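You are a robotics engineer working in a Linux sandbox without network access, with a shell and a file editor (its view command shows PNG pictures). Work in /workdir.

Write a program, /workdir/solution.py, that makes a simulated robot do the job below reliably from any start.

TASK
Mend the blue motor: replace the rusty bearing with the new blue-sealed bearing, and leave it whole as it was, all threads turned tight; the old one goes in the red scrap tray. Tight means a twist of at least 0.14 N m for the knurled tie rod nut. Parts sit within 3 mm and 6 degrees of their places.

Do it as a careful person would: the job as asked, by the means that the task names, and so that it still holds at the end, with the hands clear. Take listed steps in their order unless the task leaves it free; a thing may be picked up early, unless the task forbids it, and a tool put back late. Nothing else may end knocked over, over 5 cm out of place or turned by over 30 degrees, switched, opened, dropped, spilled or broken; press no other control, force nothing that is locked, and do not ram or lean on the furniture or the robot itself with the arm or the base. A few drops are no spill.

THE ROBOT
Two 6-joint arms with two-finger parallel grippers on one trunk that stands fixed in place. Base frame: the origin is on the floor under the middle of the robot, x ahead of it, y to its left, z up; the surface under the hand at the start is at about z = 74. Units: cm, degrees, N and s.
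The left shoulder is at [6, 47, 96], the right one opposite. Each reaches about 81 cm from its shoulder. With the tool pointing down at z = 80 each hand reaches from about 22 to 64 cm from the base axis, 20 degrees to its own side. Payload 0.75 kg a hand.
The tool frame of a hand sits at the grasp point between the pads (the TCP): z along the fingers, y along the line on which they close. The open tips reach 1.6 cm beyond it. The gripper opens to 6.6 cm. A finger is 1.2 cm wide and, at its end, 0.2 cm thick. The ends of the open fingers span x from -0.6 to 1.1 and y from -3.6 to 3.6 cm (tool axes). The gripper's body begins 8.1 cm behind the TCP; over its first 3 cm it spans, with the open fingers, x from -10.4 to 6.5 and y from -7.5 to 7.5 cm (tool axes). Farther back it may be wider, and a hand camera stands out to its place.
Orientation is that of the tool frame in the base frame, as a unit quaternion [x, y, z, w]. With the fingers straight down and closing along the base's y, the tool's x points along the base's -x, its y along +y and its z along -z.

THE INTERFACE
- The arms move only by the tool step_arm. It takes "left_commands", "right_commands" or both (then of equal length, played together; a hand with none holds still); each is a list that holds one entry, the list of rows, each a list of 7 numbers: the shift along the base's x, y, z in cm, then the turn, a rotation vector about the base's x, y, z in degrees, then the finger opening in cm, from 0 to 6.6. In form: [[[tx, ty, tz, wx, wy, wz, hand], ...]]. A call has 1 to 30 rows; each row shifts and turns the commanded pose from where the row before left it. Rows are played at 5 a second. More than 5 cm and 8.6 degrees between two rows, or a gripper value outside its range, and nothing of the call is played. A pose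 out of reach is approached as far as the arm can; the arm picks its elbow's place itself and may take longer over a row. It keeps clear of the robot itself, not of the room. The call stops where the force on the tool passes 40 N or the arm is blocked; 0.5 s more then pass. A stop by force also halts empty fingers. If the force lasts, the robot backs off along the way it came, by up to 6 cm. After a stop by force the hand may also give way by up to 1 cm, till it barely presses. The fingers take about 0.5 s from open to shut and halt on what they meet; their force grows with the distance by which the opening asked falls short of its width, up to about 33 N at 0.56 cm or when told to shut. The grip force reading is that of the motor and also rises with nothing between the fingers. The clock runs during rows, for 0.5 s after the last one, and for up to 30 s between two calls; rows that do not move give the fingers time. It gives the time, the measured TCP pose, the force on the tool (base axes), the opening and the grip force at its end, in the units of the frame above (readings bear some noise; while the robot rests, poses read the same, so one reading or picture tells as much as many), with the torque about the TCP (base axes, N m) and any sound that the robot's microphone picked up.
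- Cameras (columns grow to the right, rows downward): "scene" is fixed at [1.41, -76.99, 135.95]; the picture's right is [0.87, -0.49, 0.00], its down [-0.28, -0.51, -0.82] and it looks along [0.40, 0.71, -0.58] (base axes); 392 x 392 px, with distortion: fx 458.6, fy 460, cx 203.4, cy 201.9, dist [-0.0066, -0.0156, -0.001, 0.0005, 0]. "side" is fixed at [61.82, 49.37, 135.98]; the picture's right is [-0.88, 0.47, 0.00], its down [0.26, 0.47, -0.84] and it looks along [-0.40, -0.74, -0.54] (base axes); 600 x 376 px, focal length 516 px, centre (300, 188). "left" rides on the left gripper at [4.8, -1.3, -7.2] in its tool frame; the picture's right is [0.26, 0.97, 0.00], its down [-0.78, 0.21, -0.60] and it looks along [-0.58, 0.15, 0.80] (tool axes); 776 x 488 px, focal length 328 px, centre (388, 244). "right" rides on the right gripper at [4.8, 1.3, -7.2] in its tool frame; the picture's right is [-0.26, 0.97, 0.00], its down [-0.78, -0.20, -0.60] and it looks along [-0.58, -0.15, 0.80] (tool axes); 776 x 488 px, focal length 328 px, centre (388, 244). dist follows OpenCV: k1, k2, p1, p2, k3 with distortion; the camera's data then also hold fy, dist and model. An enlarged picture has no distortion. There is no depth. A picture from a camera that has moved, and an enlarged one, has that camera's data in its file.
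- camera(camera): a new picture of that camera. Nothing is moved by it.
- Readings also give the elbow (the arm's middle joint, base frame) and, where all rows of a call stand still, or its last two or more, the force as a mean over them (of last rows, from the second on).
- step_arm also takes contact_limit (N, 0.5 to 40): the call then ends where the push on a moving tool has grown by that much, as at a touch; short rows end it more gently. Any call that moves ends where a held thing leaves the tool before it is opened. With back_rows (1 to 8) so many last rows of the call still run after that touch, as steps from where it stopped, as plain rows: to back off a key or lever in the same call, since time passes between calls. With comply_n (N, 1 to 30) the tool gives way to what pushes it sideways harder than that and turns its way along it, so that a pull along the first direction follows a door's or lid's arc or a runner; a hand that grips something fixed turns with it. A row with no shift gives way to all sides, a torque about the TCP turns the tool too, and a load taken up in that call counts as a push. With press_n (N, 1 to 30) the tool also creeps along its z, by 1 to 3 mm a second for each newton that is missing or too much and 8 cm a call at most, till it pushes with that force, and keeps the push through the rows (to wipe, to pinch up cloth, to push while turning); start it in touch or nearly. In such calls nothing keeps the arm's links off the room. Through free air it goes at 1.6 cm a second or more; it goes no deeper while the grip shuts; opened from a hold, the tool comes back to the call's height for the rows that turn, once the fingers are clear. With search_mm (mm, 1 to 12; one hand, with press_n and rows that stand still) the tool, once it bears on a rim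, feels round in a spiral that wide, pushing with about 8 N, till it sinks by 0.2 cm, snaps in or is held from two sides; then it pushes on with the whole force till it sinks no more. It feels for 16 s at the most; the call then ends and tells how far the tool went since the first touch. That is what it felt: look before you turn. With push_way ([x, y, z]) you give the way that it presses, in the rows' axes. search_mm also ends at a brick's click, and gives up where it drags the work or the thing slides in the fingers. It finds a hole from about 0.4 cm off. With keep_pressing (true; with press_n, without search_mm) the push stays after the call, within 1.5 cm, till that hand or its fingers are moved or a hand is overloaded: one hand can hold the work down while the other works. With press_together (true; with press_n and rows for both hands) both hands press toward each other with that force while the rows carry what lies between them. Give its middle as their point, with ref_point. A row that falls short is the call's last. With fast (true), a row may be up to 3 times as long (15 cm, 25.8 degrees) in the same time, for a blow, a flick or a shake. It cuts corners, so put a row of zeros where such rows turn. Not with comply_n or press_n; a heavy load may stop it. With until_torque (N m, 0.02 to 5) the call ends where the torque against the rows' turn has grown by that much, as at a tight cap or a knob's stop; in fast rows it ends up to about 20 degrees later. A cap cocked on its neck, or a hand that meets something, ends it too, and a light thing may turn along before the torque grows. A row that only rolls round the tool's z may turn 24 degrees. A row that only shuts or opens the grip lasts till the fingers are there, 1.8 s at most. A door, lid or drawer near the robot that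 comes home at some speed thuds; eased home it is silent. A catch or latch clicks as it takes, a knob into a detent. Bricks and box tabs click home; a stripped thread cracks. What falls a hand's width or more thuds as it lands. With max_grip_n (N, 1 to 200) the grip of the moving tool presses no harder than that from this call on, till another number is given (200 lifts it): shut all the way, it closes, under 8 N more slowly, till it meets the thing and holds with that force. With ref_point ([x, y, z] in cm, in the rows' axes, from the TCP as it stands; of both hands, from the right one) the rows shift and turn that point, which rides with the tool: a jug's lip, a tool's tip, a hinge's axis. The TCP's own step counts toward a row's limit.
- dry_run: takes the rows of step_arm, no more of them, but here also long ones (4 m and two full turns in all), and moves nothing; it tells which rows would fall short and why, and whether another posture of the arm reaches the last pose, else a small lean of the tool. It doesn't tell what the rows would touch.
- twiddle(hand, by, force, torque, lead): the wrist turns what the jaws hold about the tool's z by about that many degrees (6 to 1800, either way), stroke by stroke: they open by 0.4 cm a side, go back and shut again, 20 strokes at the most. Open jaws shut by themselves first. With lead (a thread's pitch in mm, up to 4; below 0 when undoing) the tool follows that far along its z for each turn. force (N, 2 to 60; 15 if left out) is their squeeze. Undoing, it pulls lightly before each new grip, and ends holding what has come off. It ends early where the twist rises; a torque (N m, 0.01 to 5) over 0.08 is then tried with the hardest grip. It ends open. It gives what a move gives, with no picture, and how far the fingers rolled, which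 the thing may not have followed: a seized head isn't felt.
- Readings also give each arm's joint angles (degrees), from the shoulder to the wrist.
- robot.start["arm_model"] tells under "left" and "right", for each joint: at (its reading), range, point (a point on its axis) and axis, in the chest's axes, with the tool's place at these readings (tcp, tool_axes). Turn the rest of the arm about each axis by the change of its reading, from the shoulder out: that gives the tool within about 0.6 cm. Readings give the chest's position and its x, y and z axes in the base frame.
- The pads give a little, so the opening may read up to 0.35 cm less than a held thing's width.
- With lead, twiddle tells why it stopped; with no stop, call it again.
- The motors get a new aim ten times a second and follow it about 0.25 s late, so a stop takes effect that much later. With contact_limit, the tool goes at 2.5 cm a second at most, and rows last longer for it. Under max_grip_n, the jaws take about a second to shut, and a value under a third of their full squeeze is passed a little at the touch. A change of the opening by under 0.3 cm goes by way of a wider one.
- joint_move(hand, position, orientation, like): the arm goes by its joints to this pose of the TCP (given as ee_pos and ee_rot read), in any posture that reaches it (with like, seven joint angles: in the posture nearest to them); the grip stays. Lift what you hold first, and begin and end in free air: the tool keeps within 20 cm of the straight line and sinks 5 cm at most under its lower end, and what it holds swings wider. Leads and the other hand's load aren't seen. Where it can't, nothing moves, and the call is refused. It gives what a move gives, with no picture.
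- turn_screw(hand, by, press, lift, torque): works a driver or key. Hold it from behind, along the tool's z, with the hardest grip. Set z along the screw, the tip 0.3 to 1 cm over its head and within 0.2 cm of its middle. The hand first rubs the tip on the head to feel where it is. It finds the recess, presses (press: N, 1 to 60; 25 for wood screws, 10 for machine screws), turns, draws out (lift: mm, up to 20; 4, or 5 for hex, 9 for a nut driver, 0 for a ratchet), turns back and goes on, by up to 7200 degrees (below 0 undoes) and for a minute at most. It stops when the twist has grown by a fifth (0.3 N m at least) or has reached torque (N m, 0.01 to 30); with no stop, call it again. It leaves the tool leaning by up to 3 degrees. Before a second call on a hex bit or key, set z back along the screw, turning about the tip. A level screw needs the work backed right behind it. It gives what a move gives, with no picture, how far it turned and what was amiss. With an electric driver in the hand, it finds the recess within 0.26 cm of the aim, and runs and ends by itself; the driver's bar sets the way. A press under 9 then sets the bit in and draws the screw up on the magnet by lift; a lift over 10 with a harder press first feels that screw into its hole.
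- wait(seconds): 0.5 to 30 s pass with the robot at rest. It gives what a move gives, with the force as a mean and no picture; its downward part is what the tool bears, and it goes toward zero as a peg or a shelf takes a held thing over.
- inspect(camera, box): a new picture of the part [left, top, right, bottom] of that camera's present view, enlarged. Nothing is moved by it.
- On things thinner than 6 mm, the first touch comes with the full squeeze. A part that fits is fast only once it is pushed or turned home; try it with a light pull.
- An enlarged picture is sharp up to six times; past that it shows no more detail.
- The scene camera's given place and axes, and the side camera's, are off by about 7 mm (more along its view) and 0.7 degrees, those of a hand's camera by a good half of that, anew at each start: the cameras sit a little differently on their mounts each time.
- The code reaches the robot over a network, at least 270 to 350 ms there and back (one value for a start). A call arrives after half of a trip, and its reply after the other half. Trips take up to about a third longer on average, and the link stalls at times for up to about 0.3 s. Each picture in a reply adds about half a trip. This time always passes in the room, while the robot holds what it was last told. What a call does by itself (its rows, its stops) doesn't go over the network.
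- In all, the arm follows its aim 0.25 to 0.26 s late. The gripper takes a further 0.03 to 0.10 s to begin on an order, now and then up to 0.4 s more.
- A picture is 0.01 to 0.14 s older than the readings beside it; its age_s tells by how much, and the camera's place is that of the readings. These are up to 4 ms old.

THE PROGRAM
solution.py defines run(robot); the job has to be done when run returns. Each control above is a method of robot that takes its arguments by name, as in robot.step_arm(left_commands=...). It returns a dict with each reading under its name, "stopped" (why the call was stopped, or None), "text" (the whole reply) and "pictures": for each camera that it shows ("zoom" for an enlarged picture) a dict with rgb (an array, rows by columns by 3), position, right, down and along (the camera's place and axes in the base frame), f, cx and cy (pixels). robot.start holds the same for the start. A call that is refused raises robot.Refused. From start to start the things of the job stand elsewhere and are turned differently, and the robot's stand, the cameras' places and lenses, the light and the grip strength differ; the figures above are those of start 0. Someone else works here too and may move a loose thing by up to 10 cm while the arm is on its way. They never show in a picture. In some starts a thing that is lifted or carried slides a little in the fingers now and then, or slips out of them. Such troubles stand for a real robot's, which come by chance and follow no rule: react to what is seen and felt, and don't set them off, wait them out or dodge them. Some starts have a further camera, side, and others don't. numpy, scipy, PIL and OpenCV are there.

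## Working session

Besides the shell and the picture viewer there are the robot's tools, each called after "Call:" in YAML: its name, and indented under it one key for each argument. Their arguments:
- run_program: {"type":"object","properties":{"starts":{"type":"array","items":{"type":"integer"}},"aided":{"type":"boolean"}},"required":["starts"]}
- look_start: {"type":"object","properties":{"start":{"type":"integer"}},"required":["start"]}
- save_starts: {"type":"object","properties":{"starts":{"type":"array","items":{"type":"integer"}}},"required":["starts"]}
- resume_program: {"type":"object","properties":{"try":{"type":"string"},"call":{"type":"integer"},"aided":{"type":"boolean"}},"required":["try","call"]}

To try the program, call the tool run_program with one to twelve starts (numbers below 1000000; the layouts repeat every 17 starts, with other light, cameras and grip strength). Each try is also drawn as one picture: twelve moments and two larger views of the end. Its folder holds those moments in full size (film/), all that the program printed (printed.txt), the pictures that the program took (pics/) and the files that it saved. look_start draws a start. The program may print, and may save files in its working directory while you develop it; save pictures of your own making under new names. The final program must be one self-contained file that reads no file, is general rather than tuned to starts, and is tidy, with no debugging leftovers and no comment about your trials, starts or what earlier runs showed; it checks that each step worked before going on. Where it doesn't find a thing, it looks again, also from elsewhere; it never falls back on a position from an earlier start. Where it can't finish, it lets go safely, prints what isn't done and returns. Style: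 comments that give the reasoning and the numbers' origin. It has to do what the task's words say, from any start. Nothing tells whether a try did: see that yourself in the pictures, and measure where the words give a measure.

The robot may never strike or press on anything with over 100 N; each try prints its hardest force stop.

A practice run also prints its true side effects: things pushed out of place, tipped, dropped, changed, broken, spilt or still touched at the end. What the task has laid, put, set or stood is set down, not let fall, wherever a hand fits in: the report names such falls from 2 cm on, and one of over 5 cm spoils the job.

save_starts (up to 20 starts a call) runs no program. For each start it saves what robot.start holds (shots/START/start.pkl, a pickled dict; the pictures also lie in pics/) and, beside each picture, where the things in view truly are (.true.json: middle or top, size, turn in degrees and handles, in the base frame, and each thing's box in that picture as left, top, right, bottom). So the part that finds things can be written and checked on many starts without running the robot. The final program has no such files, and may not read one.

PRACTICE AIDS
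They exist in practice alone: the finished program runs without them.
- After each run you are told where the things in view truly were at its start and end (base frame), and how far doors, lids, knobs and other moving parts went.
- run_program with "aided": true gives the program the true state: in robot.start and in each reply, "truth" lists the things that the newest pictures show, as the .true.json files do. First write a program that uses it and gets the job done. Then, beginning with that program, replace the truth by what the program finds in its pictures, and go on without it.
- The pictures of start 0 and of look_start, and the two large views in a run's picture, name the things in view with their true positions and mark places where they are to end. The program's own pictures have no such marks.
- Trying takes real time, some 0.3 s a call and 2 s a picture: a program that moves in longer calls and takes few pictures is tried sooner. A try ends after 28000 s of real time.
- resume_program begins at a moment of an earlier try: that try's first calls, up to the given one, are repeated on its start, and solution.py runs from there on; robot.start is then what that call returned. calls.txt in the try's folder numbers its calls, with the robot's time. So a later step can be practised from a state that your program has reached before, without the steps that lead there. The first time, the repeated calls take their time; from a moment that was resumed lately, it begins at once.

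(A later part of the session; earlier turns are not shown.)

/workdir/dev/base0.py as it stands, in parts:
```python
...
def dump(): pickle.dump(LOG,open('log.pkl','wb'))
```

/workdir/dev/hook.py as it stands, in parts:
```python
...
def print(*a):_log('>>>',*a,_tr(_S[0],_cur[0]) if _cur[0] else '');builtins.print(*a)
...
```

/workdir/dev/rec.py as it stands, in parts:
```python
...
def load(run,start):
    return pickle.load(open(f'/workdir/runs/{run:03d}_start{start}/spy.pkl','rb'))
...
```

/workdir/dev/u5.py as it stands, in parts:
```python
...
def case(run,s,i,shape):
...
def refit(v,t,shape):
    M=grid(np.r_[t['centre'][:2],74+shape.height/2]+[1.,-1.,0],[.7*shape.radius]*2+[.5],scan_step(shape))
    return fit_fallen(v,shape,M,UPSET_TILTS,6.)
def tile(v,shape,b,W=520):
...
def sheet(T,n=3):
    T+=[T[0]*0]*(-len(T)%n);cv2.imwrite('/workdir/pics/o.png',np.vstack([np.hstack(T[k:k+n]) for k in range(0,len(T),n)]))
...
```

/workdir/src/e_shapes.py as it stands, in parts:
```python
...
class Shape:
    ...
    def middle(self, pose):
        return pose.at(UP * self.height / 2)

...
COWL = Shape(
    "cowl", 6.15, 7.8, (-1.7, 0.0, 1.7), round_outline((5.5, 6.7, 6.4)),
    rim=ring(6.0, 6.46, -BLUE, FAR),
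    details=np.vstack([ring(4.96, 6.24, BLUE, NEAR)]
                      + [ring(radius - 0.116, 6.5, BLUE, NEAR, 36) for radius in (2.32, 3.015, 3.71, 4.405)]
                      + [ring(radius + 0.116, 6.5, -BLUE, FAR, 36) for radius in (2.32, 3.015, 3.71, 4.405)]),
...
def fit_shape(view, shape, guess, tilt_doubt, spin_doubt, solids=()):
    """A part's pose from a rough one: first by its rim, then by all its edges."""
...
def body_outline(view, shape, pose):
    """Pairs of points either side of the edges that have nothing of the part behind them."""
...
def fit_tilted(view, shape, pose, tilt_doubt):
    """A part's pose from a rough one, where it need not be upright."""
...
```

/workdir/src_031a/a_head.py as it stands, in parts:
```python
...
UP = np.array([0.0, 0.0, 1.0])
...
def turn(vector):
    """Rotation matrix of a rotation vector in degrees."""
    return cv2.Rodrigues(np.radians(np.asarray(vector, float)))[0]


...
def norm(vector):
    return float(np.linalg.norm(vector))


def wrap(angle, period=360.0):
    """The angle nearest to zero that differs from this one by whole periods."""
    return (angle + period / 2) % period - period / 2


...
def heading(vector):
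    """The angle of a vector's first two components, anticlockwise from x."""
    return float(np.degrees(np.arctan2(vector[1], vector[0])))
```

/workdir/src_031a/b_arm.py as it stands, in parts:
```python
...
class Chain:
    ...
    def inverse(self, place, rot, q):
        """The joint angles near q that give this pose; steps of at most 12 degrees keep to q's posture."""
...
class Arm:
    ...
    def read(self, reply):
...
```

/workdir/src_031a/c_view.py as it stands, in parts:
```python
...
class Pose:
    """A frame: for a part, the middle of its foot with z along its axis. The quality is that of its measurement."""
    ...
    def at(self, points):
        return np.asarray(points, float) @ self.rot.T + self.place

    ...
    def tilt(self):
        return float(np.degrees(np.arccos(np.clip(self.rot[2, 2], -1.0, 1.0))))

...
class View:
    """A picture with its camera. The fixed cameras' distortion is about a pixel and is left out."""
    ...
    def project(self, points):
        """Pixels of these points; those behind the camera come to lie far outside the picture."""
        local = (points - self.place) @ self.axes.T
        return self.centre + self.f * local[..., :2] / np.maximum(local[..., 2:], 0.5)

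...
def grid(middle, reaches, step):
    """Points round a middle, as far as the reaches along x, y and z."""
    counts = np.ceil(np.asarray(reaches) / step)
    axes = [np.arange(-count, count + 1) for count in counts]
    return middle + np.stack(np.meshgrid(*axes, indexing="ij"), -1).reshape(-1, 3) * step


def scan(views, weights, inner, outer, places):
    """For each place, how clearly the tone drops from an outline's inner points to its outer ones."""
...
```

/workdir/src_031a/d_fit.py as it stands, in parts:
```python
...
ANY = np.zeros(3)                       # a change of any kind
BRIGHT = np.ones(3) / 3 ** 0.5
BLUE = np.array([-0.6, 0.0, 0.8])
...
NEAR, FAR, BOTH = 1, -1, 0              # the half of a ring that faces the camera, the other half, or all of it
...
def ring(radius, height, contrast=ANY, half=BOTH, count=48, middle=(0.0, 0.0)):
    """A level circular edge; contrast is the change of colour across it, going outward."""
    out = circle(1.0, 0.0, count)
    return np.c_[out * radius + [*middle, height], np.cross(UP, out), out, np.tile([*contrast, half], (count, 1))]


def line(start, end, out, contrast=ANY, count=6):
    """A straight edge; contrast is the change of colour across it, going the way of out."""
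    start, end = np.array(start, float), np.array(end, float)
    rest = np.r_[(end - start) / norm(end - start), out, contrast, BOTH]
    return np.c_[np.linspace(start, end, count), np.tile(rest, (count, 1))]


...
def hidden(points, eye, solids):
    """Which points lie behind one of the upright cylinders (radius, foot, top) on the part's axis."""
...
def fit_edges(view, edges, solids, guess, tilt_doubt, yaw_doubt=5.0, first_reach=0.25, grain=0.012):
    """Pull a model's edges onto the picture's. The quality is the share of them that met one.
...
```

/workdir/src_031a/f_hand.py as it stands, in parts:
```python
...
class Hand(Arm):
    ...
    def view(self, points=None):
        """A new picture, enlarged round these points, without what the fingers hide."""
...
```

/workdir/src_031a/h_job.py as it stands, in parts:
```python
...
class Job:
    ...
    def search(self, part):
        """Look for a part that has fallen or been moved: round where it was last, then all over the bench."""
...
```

View /workdir/pics/o.png

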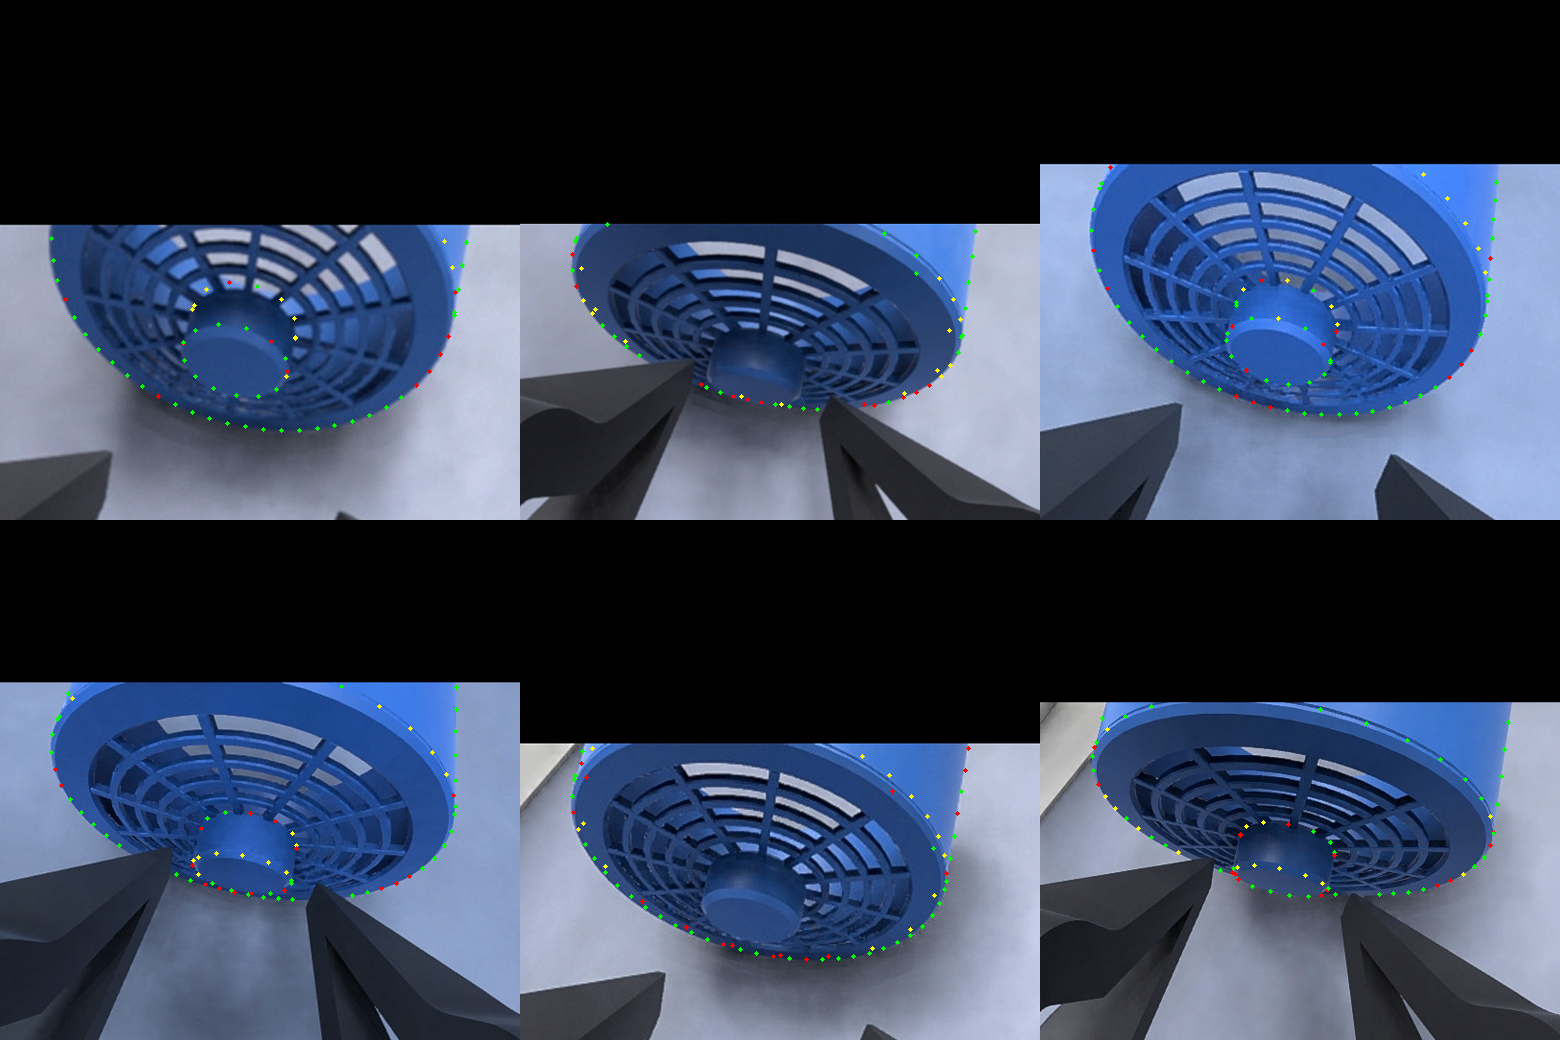

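```bash
cd /workdir; cat > dev/u6.py <<'E'
exec(open('/workdir/dev/u5.py').read().split("if __name__")[0])
import re
out=[]
for s in(136,137,139,140,141,142):
    seen=[]
    L=open(f'runs/031_start{s}/log.txt').read().split('\n')
    for l in L:
        m=re.search(r'examine_fallen cowl.* t(\d+) pic(\d+)',l)
        if not m or int(m[1])<50:continue
        try:v,t=case(31,s,int(m[2]),COWL)
        except IndexError:continue
        c=np.array(t['centre']);px=v.project(c)
        if not(0<px[0]<776 and -60<px[1]<488) or norm(c-v.place)>38:continue
        if any(norm(v.place-p)<1.5 and norm(c-q)<1 for p,q in seen):continue
        seen.append((v.place,c));v.rgb=v.rgb.astype(np.uint8);out.append((s,int(m[2]),v,t))
pickle.dump([(s,i,dict(v.__dict__,open=v.open.astype(np.uint8)),t) for s,i,v,t in out],open('/tmp/cowls.pkl','wb'))
print([(s,i,t['tilt'],t['yaw']) for s,i,v,t in out])
E
python3 dev/u6.py; grep -hE 'RECOV|TOSS|Trying' runs/031_start1{39,40,42}/log.txt | cut -c1-140
```

```text
[(136, 49, 90, -95.0), (137, 17, 180, -20.0), (137, 18, 180, -20.0), (137, 19, 90, 154.0), (137, 21, 90, 155.0), (137, 22, 90, 155.0), (137, 23, 90, 155.0), (137, 24, 90, 155.0), (137, 108, 90, 155.0), (139, 62, 180, 111.0), (139, 63, 180, 111.0), (139, 64, 90, -49.0), (139, 68, 90, -49.0), (139, 70, 90, -49.0), (139, 72, 90, -49.0), (139, 73, 90, -49.0), (139, 74, 90, -49.0), (139, 75, 90, -49.0), (139, 76, 90, -49.0), (140, 17, 90, -8.0), (140, 18, 90, -8.0), (140, 19, 90, -8.0), (140, 21, 90, -8.0), (140, 25, 90, -8.0), (140, 34, 90, -8.0), (140, 41, 180, -25.0), (140, 43, 180, -25.0), (140, 44, 180, -25.0), (140, 45, 90, 154.0), (140, 49, 90, 154.0), (140, 51, 90, 154.0), (140, 54, 90, 154.0), (140, 55, 90, 154.0), (140, 56, 90, 154.0), (140, 58, 90, 154.0), (140, 59, 90, 154.0), (140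, 71, 90, 154.0), (140, 88, 90, 154.0), (141, 17, 180, 30.0), (141, 18, 180, 30.0), (141, 19, 90, 153.0), (141, 20, 90, 153.0), (141, 22, 90, 153.0), (141, 24, 90, 153.0), (141, 27, 90, 153.0), (141, 30, 90, 153.0), (141, 31, 90, 153.0), (141, 32, 90, 153.0), (141, 36, 90, 153.0), (141, 38, 90, 153.0), (141, 59, 90, 153.0), (141, 105, 90, 153.0), (141, 113, 90, 153.0), (142, 17, 180, 175.0), (142, 18, 180, 175.0), (142, 19, 90, 133.0), (142, 21, 90, 133.0), (142, 22, 90, 133.0), (142, 23, 90, 133.0), (142, 28, 90, 133.0), (142, 36, 90, 133.0), (142, 49, 180, -48.0), (142, 50, 180, -48.0), (142, 71, 90, -47.0), (142, 72, 90, -47.0)]
>>> TOSS cowl ([31.6, 37.1, 77.9], 0)
>>> TOSS cowl ([28.0, 38.6, 77.9], 180)
>>> RECOVERED cowl T[49.5, -19.0, 77.9] y-178.0 t0
>>> TOSS cowl ([51.6, 46.5, 80.2], 90)
>>> RECOVERED cowl T[53.6, 28.2, 77.9] y-33.0 t0
>>> TOSS cowl ([49.7, 34.5, 77.9], 178)
>>> RECOVERED cowl T[53.8, 28.3, 77.9] y-166.0 t0
>>> TOSS cowl ([32.9, 58.0, 77.9], 179)
>>> RECOVERED cowl T[52.0, 25.6, 77.9] y-14.0 t0
>>> TOSS cowl ([59.2, 57.2, 77.9], 180)
>>> RECOVERED cowl T[52.0, 25.6, 77.9] y-63.0 t0
```

```bash
cd /workdir; cat > dev/u7.py <<'E'
exec(open('/workdir/dev/u5.py').read().split("if __name__")[0])
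C=[]
for s,i,d,t in pickle.load(open('/tmp/cowls.pkl','rb')):
    v=View.__new__(View);v.__dict__.update(d);C.append((s,i,v,t))
def each():
    for s,i,v0,t in C:
        v=copy(v0);v.rgb=v.rgb.astype(np.float32);v.open=v.open.astype(np.float32);v.blurs={};yield s,i,v,t
def mk(wall,knob,holes,sil,inner,concave=True):
    COWL.body=wall+knob;COWL.holes=holes
    def body_edges(view, shape, pose):
        eye, edges = pose.inverse().at(view.place), []
        for r,h,c,half,n in shape.holes:edges.append(ring(r,h,c,half,count=n))
        k=sum(map(len,edges))
        for j,(radius, foot, top) in enumerate(shape.body):
            for height, way in ((foot, -1.0), (top, 1.0)):
                if not concave and j and way<0:continue
                edges.append(ring(radius, height, count=int(48 * radius / shape.radius)))
                edges[-1][:, 8] = way * (way * (eye[2] - height) < 0)
            for side in (-1, 1):
                out = turn(UP * (heading(eye) + side * np.degrees(np.arccos(min(1.0, radius / norm(eye[:2]))))))[:, 0]
                count = max(2, int(9 * (top - foot) / shape.radius))
                if top-foot>.5:edges.append(line(*(radius * out + UP * end for end in (foot + 0.1, top - 0.1)), out, ANY, count))
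        edges = np.vstack(edges)
        beyond = 2 * (edges[:, :3] + 0.05 * edges[:, 6:9]) - eye
        o=~hidden(beyond, eye, shape.body);o[:k]=False
        edges[k:,9:12]=inner;edges[o,9:12]=sil
        return edges[~hidden(edges[:, :3], eye, [(radius - 0.04, foot, top) for radius, foot, top in shape.body])]
    globals()['body_edges']=body_edges
def ev(name,show=False):
    R=[]
    for s,i,v,t in each():
        if i%2 and t['tilt']<100 and not show:continue
        b=refit(v,t,COWL);d=wrap(heading(b.rot[:,2])-t['yaw'])
        R.append((t['tilt'],b.quality,norm(COWL.middle(b)-t['centre']),d,s,i,b.tilt()))
    R=np.array(R);S=R[R[:,0]<100]
    print(name,'side q',np.percentile(S[:,1],[10,50,90]),'over q',np.percentile(R[R[:,0]>100,1],[0,50]),' '.join('%d:%d/%.0f/%.2f'%(r[4]%100,r[5],r[3],r[1]) for r in S),flush=True)
H=(5.9,0.,BRIGHT,BOTH,16)
if __name__=='__main__':
  k=sys.argv[1]
  if k=='a':
    mk(((6.15,0,6.4),),((1.7,6.4,7.8),),(H,),-BLUE,-BLUE);ev('base')
    mk(((6.12,0,6.4),),((1.65,6.4,7.75),),(H,(4.96,6.46,ANY,BOTH,24)),-BLUE,ANY);ev('any+ring')
  if k=='b':
    mk(((6.15,0,6.2),(6.,6.2,6.46)),((1.65,6.46,7.75),),(H,(4.96,6.46,ANY,BOTH,24)),-BLUE,ANY,False);ev('3cyl')
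    mk(((6.08,0,6.46),),((1.65,6.46,7.7),),((5.85,0.,BRIGHT,BOTH,24),(5.05,6.46,ANY,BOTH,24)),-BLUE,ANY,False);ev('6.08')
E
(timeout 560 python3 dev/u7.py a > /tmp/a.txt 2>&1 &  timeout 560 python3 dev/u7.py b > /tmp/b.txt 2>&1; wait); cat /tmp/a.txt /tmp/b.txt
```

```text
base side q [0.56 0.66 0.71] over q [0.84 0.93] 37:22/-92/0.72 37:24/-92/0.70 37:108/-91/0.67 39:64/63/0.52 39:68/-89/0.57 39:70/-89/0.62 39:72/91/0.77 39:74/-91/0.66 39:76/-91/0.66 40:18/-96/0.65 40:34/-96/0.66 40:54/85/0.60 40:56/85/0.51 40:58/86/0.71 40:88/84/0.64 41:20/93/0.68 41:22/-91/0.66 41:24/92/0.64 41:30/-90/0.66 41:32/-91/0.66 41:36/-91/0.60 41:38/-91/0.75 42:22/91/0.55 42:28/-89/0.57 42:36/-89/0.66 42:72/92/0.67
any+ring side q [0.56 0.67 0.76] over q [0.77 0.91] 37:22/88/0.69 37:24/-94/0.50 37:108/-91/0.70 39:64/42/0.32 39:68/-89/0.65 39:70/-89/0.67 39:72/91/0.84 39:74/90/0.76 39:76/90/0.67 40:18/-96/0.52 40:34/84/0.64 40:54/85/0.70 40:56/85/0.62 40:58/-94/0.76 40:88/84/0.63 41:20/93/0.66 41:22/-91/0.67 41:24/92/0.64 41:30/-90/0.71 41:32/-91/0.73 41:36/-91/0.66 41:38/-91/0.75 42:22/-90/0.60 42:28/-89/0.71 42:36/-89/0.74 42:72/-38/0.65
3cyl side q [0.5  0.64 0.75] over q [0.81 0.92] 37:22/-93/0.61 37:24/-92/0.60 37:108/89/0.46 39:64/-22/0.43 39:68/-89/0.63 39:70/-89/0.70 39:72/-89/0.76 39:74/-90/0.73 39:76/-91/0.78 40:18/57/0.63 40:34/-96/0.47 40:54/85/0.65 40:56/85/0.65 40:58/85/0.76 40:88/84/0.63 41:20/72/0.53 41:22/-91/0.66 41:24/91/0.56 41:30/-90/0.66 41:32/-91/0.73 41:36/-91/0.59 41:38/-91/0.74 42:22/-89/0.52 42:28/-89/0.68 42:36/-89/0.70 42:72/-88/0.54
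6.08 side q [0.48 0.64 0.82] over q [0.62 0.93] 37:22/89/0.57 37:24/88/0.52 37:108/-92/0.62 39:64/109/0.36 39:68/-89/0.71 39:70/91/0.64 39:72/91/0.78 39:74/-91/0.81 39:76/-91/0.84 40:18/87/0.42 40:34/-96/0.56 40:54/85/0.71 40:56/85/0.64 40:58/85/0.83 40:88/-96/0.59 41:20/-87/0.64 41:22/-91/0.81 41:24/92/0.55 41:30/-90/0.78 41:32/89/0.63 41:36/-91/0.71 41:38/89/0.80 42:22/97/0.51 42:28/-89/0.84 42:36/-89/0.80 42:72/-68/0.44
```

```bash
cd /workdir; cat > dev/u8.py <<'E'
import sys;sys.argv=['','x']
exec(open('/workdir/dev/u7.py').read().split("if __name__=='__main__':")[0])
T=[]
for s,i,v,t in each():
    if t['tilt']>100:continue
    row=f"{s}:{i}";best=None
    for d in(-90,90):
        rot=turn(turn(UP*(t['yaw']+d))@[0,90,0]);c=np.array(t['centre'])
        feet=grid(c,[2,2,1],.4)-rot[:,2]*3.9
        inner,outer=body_outline(v,COWL,Pose(feet.mean(0),rot))
        g=Pose(feet[np.argmax(scan([v],COWL.tone,inner@rot.T,outer@rot.T,feet))],rot)
        b=fit_tilted(v,COWL,g,6.)
        eye=g.inverse().at(v.place)-[0,0,6.5];ang=np.degrees(np.arccos(eye[2]/norm(eye)))
        row+=f" | {d:+d} view{ang:4.0f} body {b.quality:.2f}"
        if ang<90:
            f=fit_shape(v,COWL,fit_shape(v,COWL,b,6.,0.),3.,180.);row+=f" top {f.quality:.2f} t{f.tilt():.0f} {COWL.middle(f)-c}"
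    print(row)
E
python3 dev/u8.py
```

```text
136:49 | -90 view  81 body 0.68 top 0.53 t90 [-1.18  0.35  0.14] | +90 view 108 body 0.38
137:19 | -90 view 157 body 0.49 | +90 view  36 body 0.38 top 0.17 t90 [ 0.1  -1.96  0.53]
137:21 | -90 view 106 body 0.68 | +90 view  86 body 0.52 top 0.16 t91 [-0.91 -0.94  0.7 ]
137:22 | -90 view  54 body 0.66 top 0.27 t89 [-1.14 -0.41 -0.28] | +90 view 140 body 0.61
137:23 | -90 view  64 body 0.53 top 0.38 t91 [-0.86 -0.38 -0.53] | +90 view 136 body 0.52
137:24 | -90 view  58 body 0.66 top 0.28 t89 [-1.09 -0.36 -0.27] | +90 view 137 body 0.64
137:108 | -90 view 146 body 0.61 | +90 view  47 body 0.45 top 0.12 t89 [ 0.16 -1.89  0.74]
139:64 | -90 view 161 body 0.43 | +90 view  24 body 0.15 top 0.08 t75 [-0.69 -1.2  -1.6 ]
139:68 | -90 view 109 body 0.59 | +90 view  83 body 0.47 top 0.14 t90 [1.11 1.53 0.02]
139:70 | -90 view  87 body 0.59 top 0.37 t92 [ 0.52  0.21 -2.31] | +90 view 104 body 0.61
139:72 | -90 view  84 body 0.78 top 0.23 t91 [ 0.26  0.53 -0.01] | +90 view 108 body 0.76
139:73 | -90 view 145 body 0.80 | +90 view  49 body 0.49 top 0.18 t90 [1.47 0.96 0.87]
139:74 | -90 view  25 body 0.69 top 0.59 t91 [ 1.86 -1.65 -0.  ] | +90 view 162 body 0.64
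139:75 | -90 view  26 body 0.67 top 0.58 t90 [ 1.79 -1.67 -0.19] | +90 view 162 body 0.59
139:76 | -90 view  16 body 0.66 top 0.52 t90 [ 1.54 -1.32 -0.3 ] | +90 view 170 body 0.60
140:17 | -90 view  56 body 0.69 top 0.69 t89 [ 1.34 -1.07  0.51] | +90 view 139 body 0.67
140:18 | -90 view  67 body 0.34 top 0.17 t92 [ 1.63 -0.99 -0.28] | +90 view 137 body 0.61
140:19 | -90 view 136 body 0.37 | +90 view  58 body 0.34 top 0.12 t92 [-0.46  1.15 -0.73]
140:21 | -90 view  86 body 0.65 top 0.23 t88 [ 0.46 -0.04 -0.83] | +90 view 106 body 0.80
140:25 | -90 view 138 body 0.47 | +90 view  56 body 0.34 top 0.14 t91 [-0.65  1.13 -0.62]
140:34 | -90 view  58 body 0.65 top 0.63 t89 [ 1.33 -1.3   0.41] | +90 view 137 body 0.29
140:45 | -90 view  35 body 0.49 top 0.08 t90 [-0.2   2.08 -0.88] | +90 view 157 body 0.57
140:49 | -90 view  80 body 0.46 top 0.13 t90 [0.58 1.38 0.27] | +90 view 110 body 0.55
140:51 | -90 view  85 body 0.32 top 0.02 t97 [ 1.18  0.72 -0.95] | +90 view 106 body 0.58
140:54 | -90 view  74 body 0.47 top 0.10 t90 [ 0.25  1.31 -0.15] | +90 view 116 body 0.60
140:55 | -90 view 162 body 0.63 | +90 view  24 body 0.67 top 0.53 t89 [-0.3   0.2  -0.02]
140:56 | -90 view  53 body 0.43 top 0.15 t91 [-1.09  1.73 -0.69] | +90 view 140 body 0.54
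140:58 | -90 view 100 body 0.69 | +90 view  92 body 0.74
140:59 | -90 view 136 body 0.61 | +90 view  60 body 0.57 top 0.68 t89 [ 0.67 -1.49  0.17]
140:71 | -90 view 117 body 0.49 | +90 view  74 body 0.55 top 0.41 t90 [ 1.08 -0.49 -0.31]
140:88 | -90 view 138 body 0.68 | +90 view  64 body 0.68 top 0.60 t88 [ 0.68 -1.32  0.24]
141:19 | -90 view 155 body 0.58 | +90 view  37 body 0.52 top 0.17 t92 [-1.62 -0.81 -0.89]
141:20 | -90 view  53 body 0.67 top 0.39 t88 [0.89 0.16 0.05] | +90 view 141 body 0.62
141:22 | -90 view 103 body 0.64 | +90 view  88 body 0.51 top 0.64 t92 [-2.74 -0.59 -1.64]
141:24 | -90 view  65 body 0.53 top 0.44 t88 [0.83 0.24 0.24] | +90 view 137 body 0.61
141:27 | -90 view 103 body 0.70 | +90 view  88 body 0.51 top 0.70 t92 [-0.32 -1.82  0.08]
141:30 | -90 view 116 body 0.64 | +90 view  82 body 0.60 top 0.15 t90 [-1.72 -1.41  0.01]
141:31 | -90 view  59 body 0.28 top 0.46 t89 [0.93 0.23 0.15] | +90 view 138 body 0.60
141:32 | -90 view 159 body 0.61 | +90 view  30 body 0.55 top 0.18 t89 [-1.69 -0.87 -0.95]
141:36 | -90 view  79 body 0.58 top 0.28 t91 [-0.16 -0.21 -0.69] | +90 view 112 body 0.55
141:38 | -90 view  98 body 0.71 | +90 view  94 body 0.67
141:59 | -90 view  55 body 0.59 top 0.29 t87 [0.98 0.08 0.35] | +90 view 138 body 0.30
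141:105 | -90 view 107 body 0.63 | +90 view  85 body 0.54 top 0.14 t91 [-0.74 -1.53 -0.04]
141:113 | -90 view  92 body 0.65 | +90 view 101 body 0.62
142:19 | -90 view 162 body 0.35 | +90 view  28 body 0.34 top 0.09 t81 [-0.27  0.43 -1.51]
142:21 | -90 view 108 body 0.63 | +90 view  84 body 0.53 top 0.13 t90 [-1.1  -1.12 -0.2 ]
142:22 | -90 view  62 body 0.58 top 0.28 t89 [0.03 0.   0.17] | +90 view 133 body 0.29
142:23 | -90 view  70 body 0.66 top 0.48 t90 [ 0.04 -0.03 -0.11] | +90 view 134 body 0.52
142:28 | -90 view 105 body 0.58 | +90 view  87 body 0.50 top 0.13 t88 [-1.04 -1.53  2.12]
142:36 | -90 view 107 body 0.58 | +90 view  84 body 0.50 top 0.13 t91 [-1.25 -1.06  0.3 ]
142:71 | -90 view 134 body 0.29 | +90 view  61 body 0.52 top 0.26 t88 [ 0.04 -0.09  0.11]
142:72 | -90 view 135 body 0.35 | +90 view  71 body 0.64 top 0.46 t90 [ 0.04 -0.05 -0.12]
```

```bash
cd /workdir; cat > dev/u9.py <<'E'
import sys;A=sys.argv[1:];sys.argv=['','x']
exec(open('/workdir/dev/u7.py').read().split("if __name__=='__main__':")[0])
T=[];W={a.rsplit(':',1)[0]:int(a.rsplit(':',1)[1]) for a in A}
for s,i,v,t in each():
    if f"{s}:{i}" not in W:continue
    d=W[f"{s}:{i}"]
    rot=turn(turn(UP*(t['yaw']+d))@[0,90,0]);c=np.array(t['centre'])
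    feet=grid(c,[2,2,1],.4)-rot[:,2]*3.9
    inner,outer=body_outline(v,COWL,Pose(feet.mean(0),rot))
    g=Pose(feet[np.argmax(scan([v],COWL.tone,inner@rot.T,outer@rot.T,feet))],rot)
    b=fit_tilted(v,COWL,g,6.);print(s,i,'%.2f'%b.quality);T.append(tile(v,COWL,b))
sheet(T)
E
python3 dev/u9.py 137:19:-90 139:64:-90 139:72:-90 139:74:-90 140:55:90 142:21:-90
```

```text
137 19 0.49
139 64 0.43
139 72 0.78
139 74 0.69
140 55 0.67
142 21 0.63
```

View /workdir/pics/o.png

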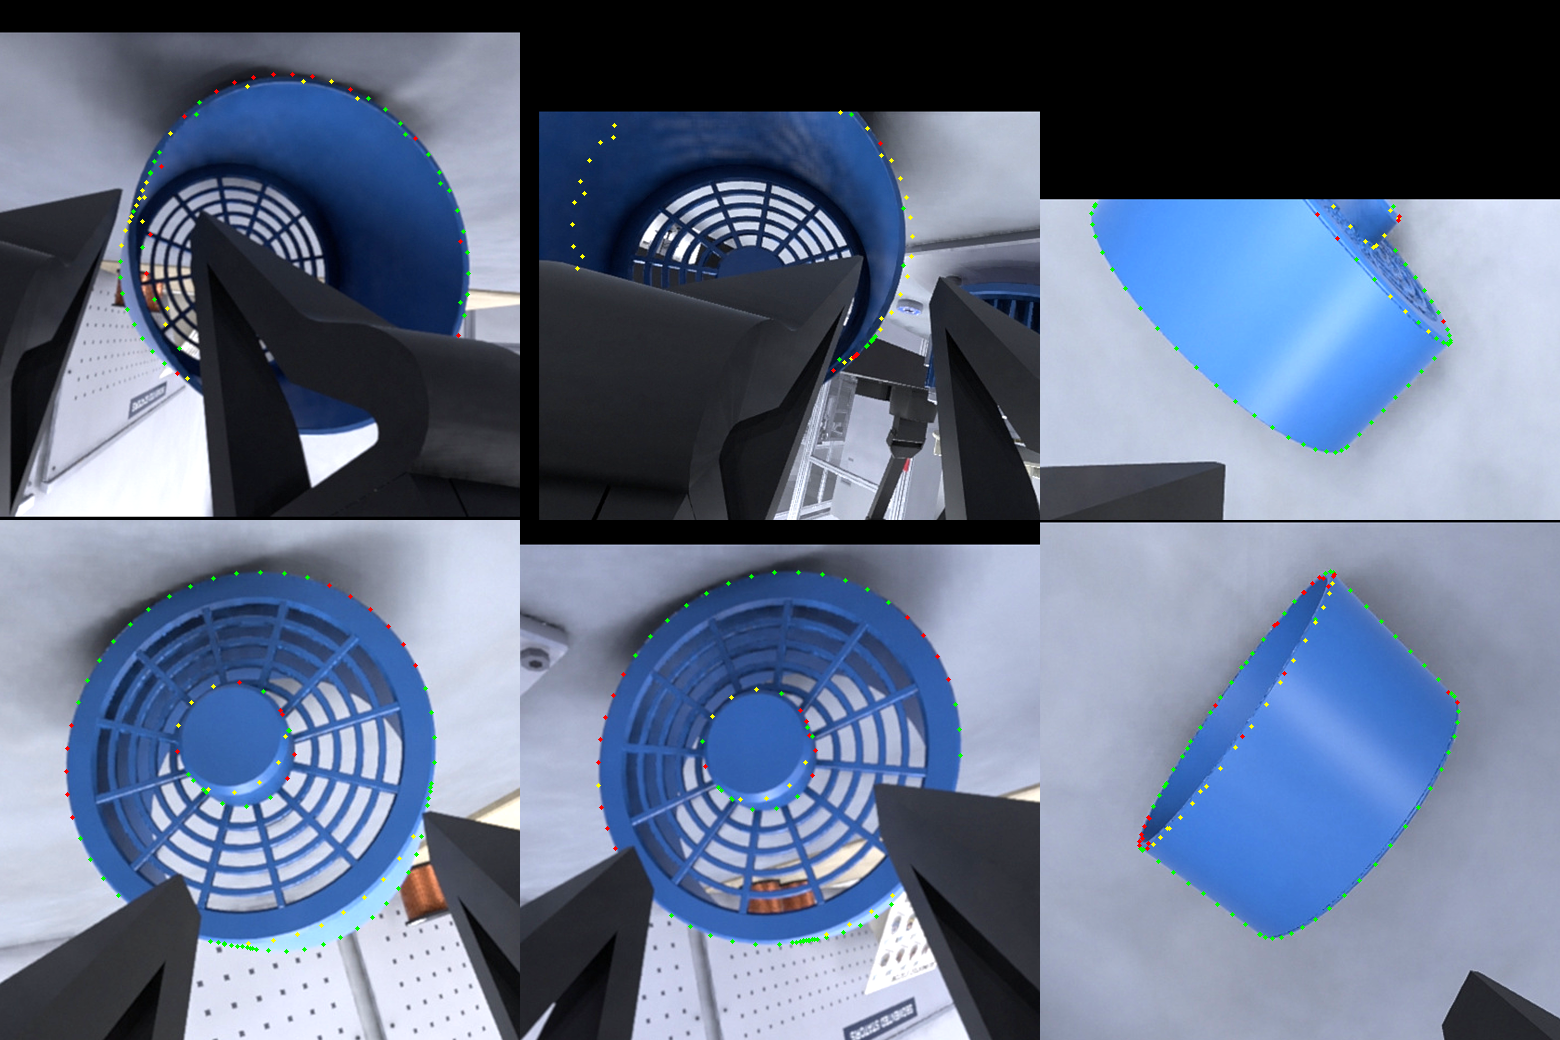

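```bash
cd /workdir; cat > dev/u10.py <<'E'
import sys;A=sys.argv[1:];sys.argv=['','x']
exec(open('/workdir/dev/u7.py').read().split("if __name__=='__main__':")[0])
TRUE={(140,154):90,(142,-47):90}
def fit_tilted(view, shape, pose, tilt_doubt):
    for reach in (1.2,.6,.3):
        e=body_edges(view, shape, pose);e=e[(e[:,9:12]==-BLUE).all(1)]
        pose = fit_edges(view, e, (), pose, tilt_doubt, 12.0, reach, 0.025)
    q=pose.quality
    pose=fit_edges(view, body_edges(view, shape, pose), (), pose, tilt_doubt, 12.0, .15, GR)
    pose.sil=q
    return pose
def ev(name):
    R=[]
    for s,i,v,t in each():
        if i%2!=int(A[1]):continue
        b=refit(v,t,COWL);d=wrap(heading(b.rot[:,2])-t['yaw']-TRUE.get((s,int(t['yaw'])),-90))
        eye=b.inverse().at(v.place)-[0,0,6.5];ang=np.degrees(np.arccos(eye[2]/norm(eye)))
        R.append((t['tilt'],b.quality,b.sil,d,s,i,ang))
    R=np.array(R);S=R[R[:,0]<100]
    print(name,'right',(abs(S[:,3])<15).sum(),'of',len(S),'q',np.percentile(S[:,1],[10,50,90]),'sil',np.percentile(S[:,2],[10,50,90]),'over q',np.percentile(R[R[:,0]>100,1],[0,50]),' '.join('%d:%d/%s/v%.0f/%.2f'%(r[4]%100,r[5],'ok' if abs(r[3])<15 else '%.0f'%r[3],r[6],r[1]) for r in S),flush=True)
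GR=.04
mk(((6.15,0,6.2),(6.,6.2,6.46)),((1.65,6.46,7.7),),((5.9,0.,ANY,BOTH,24),(5.05,6.46,ANY,BOTH,24)),-BLUE,ANY,False);ev('3cyl')
mk(((6.1,0,6.35),),((1.65,6.35,7.7),),((5.9,0.,ANY,BOTH,24),(5.05,6.46,ANY,BOTH,24)),-BLUE,ANY,False);ev('2cyl')
E
(timeout 570 python3 dev/u10.py a 0 > /tmp/a.txt 2>&1 &  timeout 570 python3 dev/u10.py b 1 > /tmp/b.txt 2>&1; wait); cat /tmp/a.txt /tmp/b.txt
```

```text
3cyl right 18 of 26 q [0.59 0.73 0.83] sil [0.69 0.78 0.89] over q [0.96 1.  ] 37:22/ok/v53/0.73 37:24/178/v137/0.69 37:108/179/v49/0.55 39:64/27/v134/0.59 39:68/ok/v110/0.76 39:70/-179/v105/0.67 39:72/-179/v108/0.66 39:74/ok/v26/0.78 39:76/ok/v15/0.88 40:18/174/v139/0.73 40:34/ok/v54/0.79 40:54/ok/v117/0.81 40:56/ok/v142/0.59 40:58/ok/v91/0.71 40:88/ok/v60/0.75 41:20/ok/v49/0.66 41:22/ok/v104/0.73 41:24/-178/v139/0.58 41:30/ok/v115/0.82 41:32/ok/v158/0.85 41:36/ok/v78/0.68 41:38/ok/v98/0.84 42:22/ok/v61/0.75 42:28/ok/v106/0.72 42:36/ok/v108/0.67 42:72/-143/v160/0.60
2cyl right 24 of 26 q [0.68 0.81 0.85] sil [0.71 0.85 0.91] over q [0.97 0.97] 37:22/ok/v52/0.73 37:24/ok/v58/0.80 37:108/ok/v145/0.82 39:64/-166/v32/0.57 39:68/ok/v110/0.68 39:70/ok/v86/0.83 39:72/ok/v83/0.92 39:74/ok/v26/0.84 39:76/ok/v16/0.93 40:18/ok/v64/0.81 40:34/ok/v53/0.83 40:54/ok/v116/0.84 40:56/ok/v142/0.62 40:58/175/v101/0.86 40:88/ok/v63/0.68 41:20/ok/v49/0.72 41:22/ok/v105/0.69 41:24/ok/v62/0.75 41:30/ok/v115/0.84 41:32/ok/v158/0.84 41:36/ok/v78/0.81 41:38/ok/v98/0.84 42:22/ok/v60/0.75 42:28/ok/v106/0.79 42:36/ok/v107/0.82 42:72/ok/v70/0.76
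3cyl right 21 of 26 q [0.57 0.7  0.8 ] sil [0.51 0.77 0.88] over q [0.92 0.98] 36:49/ok/v78/0.64 37:19/ok/v155/0.65 37:21/ok/v105/0.75 37:23/177/v137/0.69 39:73/ok/v145/0.80 39:75/ok/v26/0.79 40:17/174/v142/0.71 40:19/ok/v138/0.57 40:21/ok/v85/0.66 40:25/ok/v140/0.56 40:45/ok/v131/0.52 40:49/ok/v112/0.74 40:51/ok/v106/0.68 40:55/ok/v23/0.79 40:59/ok/v56/0.80 40:71/ok/v73/0.79 41:19/ok/v153/0.77 41:27/ok/v104/0.86 41:31/ok/v56/0.69 41:59/ok/v53/0.65 41:105/ok/v107/0.79 41:113/ok/v89/0.81 42:19/172/v25/0.49 42:21/ok/v108/0.72 42:23/-115/v160/0.69 42:71/-161/v166/0.66
2cyl right 22 of 26 q [0.59 0.78 0.86] sil [0.6 0.8 0.9] over q [0.9  0.98] 36:49/ok/v79/0.87 37:19/ok/v155/0.73 37:21/ok/v106/0.73 37:23/177/v138/0.68 39:73/ok/v147/0.84 39:75/ok/v26/0.85 40:17/ok/v53/0.80 40:19/ok/v138/0.54 40:21/ok/v85/0.91 40:25/ok/v138/0.67 40:45/ok/v139/0.48 40:49/ok/v111/0.78 40:51/ok/v106/0.64 40:55/ok/v23/0.83 40:59/ok/v55/0.83 40:71/ok/v71/0.81 41:19/ok/v154/0.80 41:27/ok/v104/0.74 41:31/ok/v55/0.77 41:59/ok/v54/0.73 41:105/ok/v107/0.79 41:113/179/v103/0.92 42:19/177/v25/0.47 42:21/ok/v108/0.74 42:23/-178/v134/0.68 42:71/ok/v60/0.79
```

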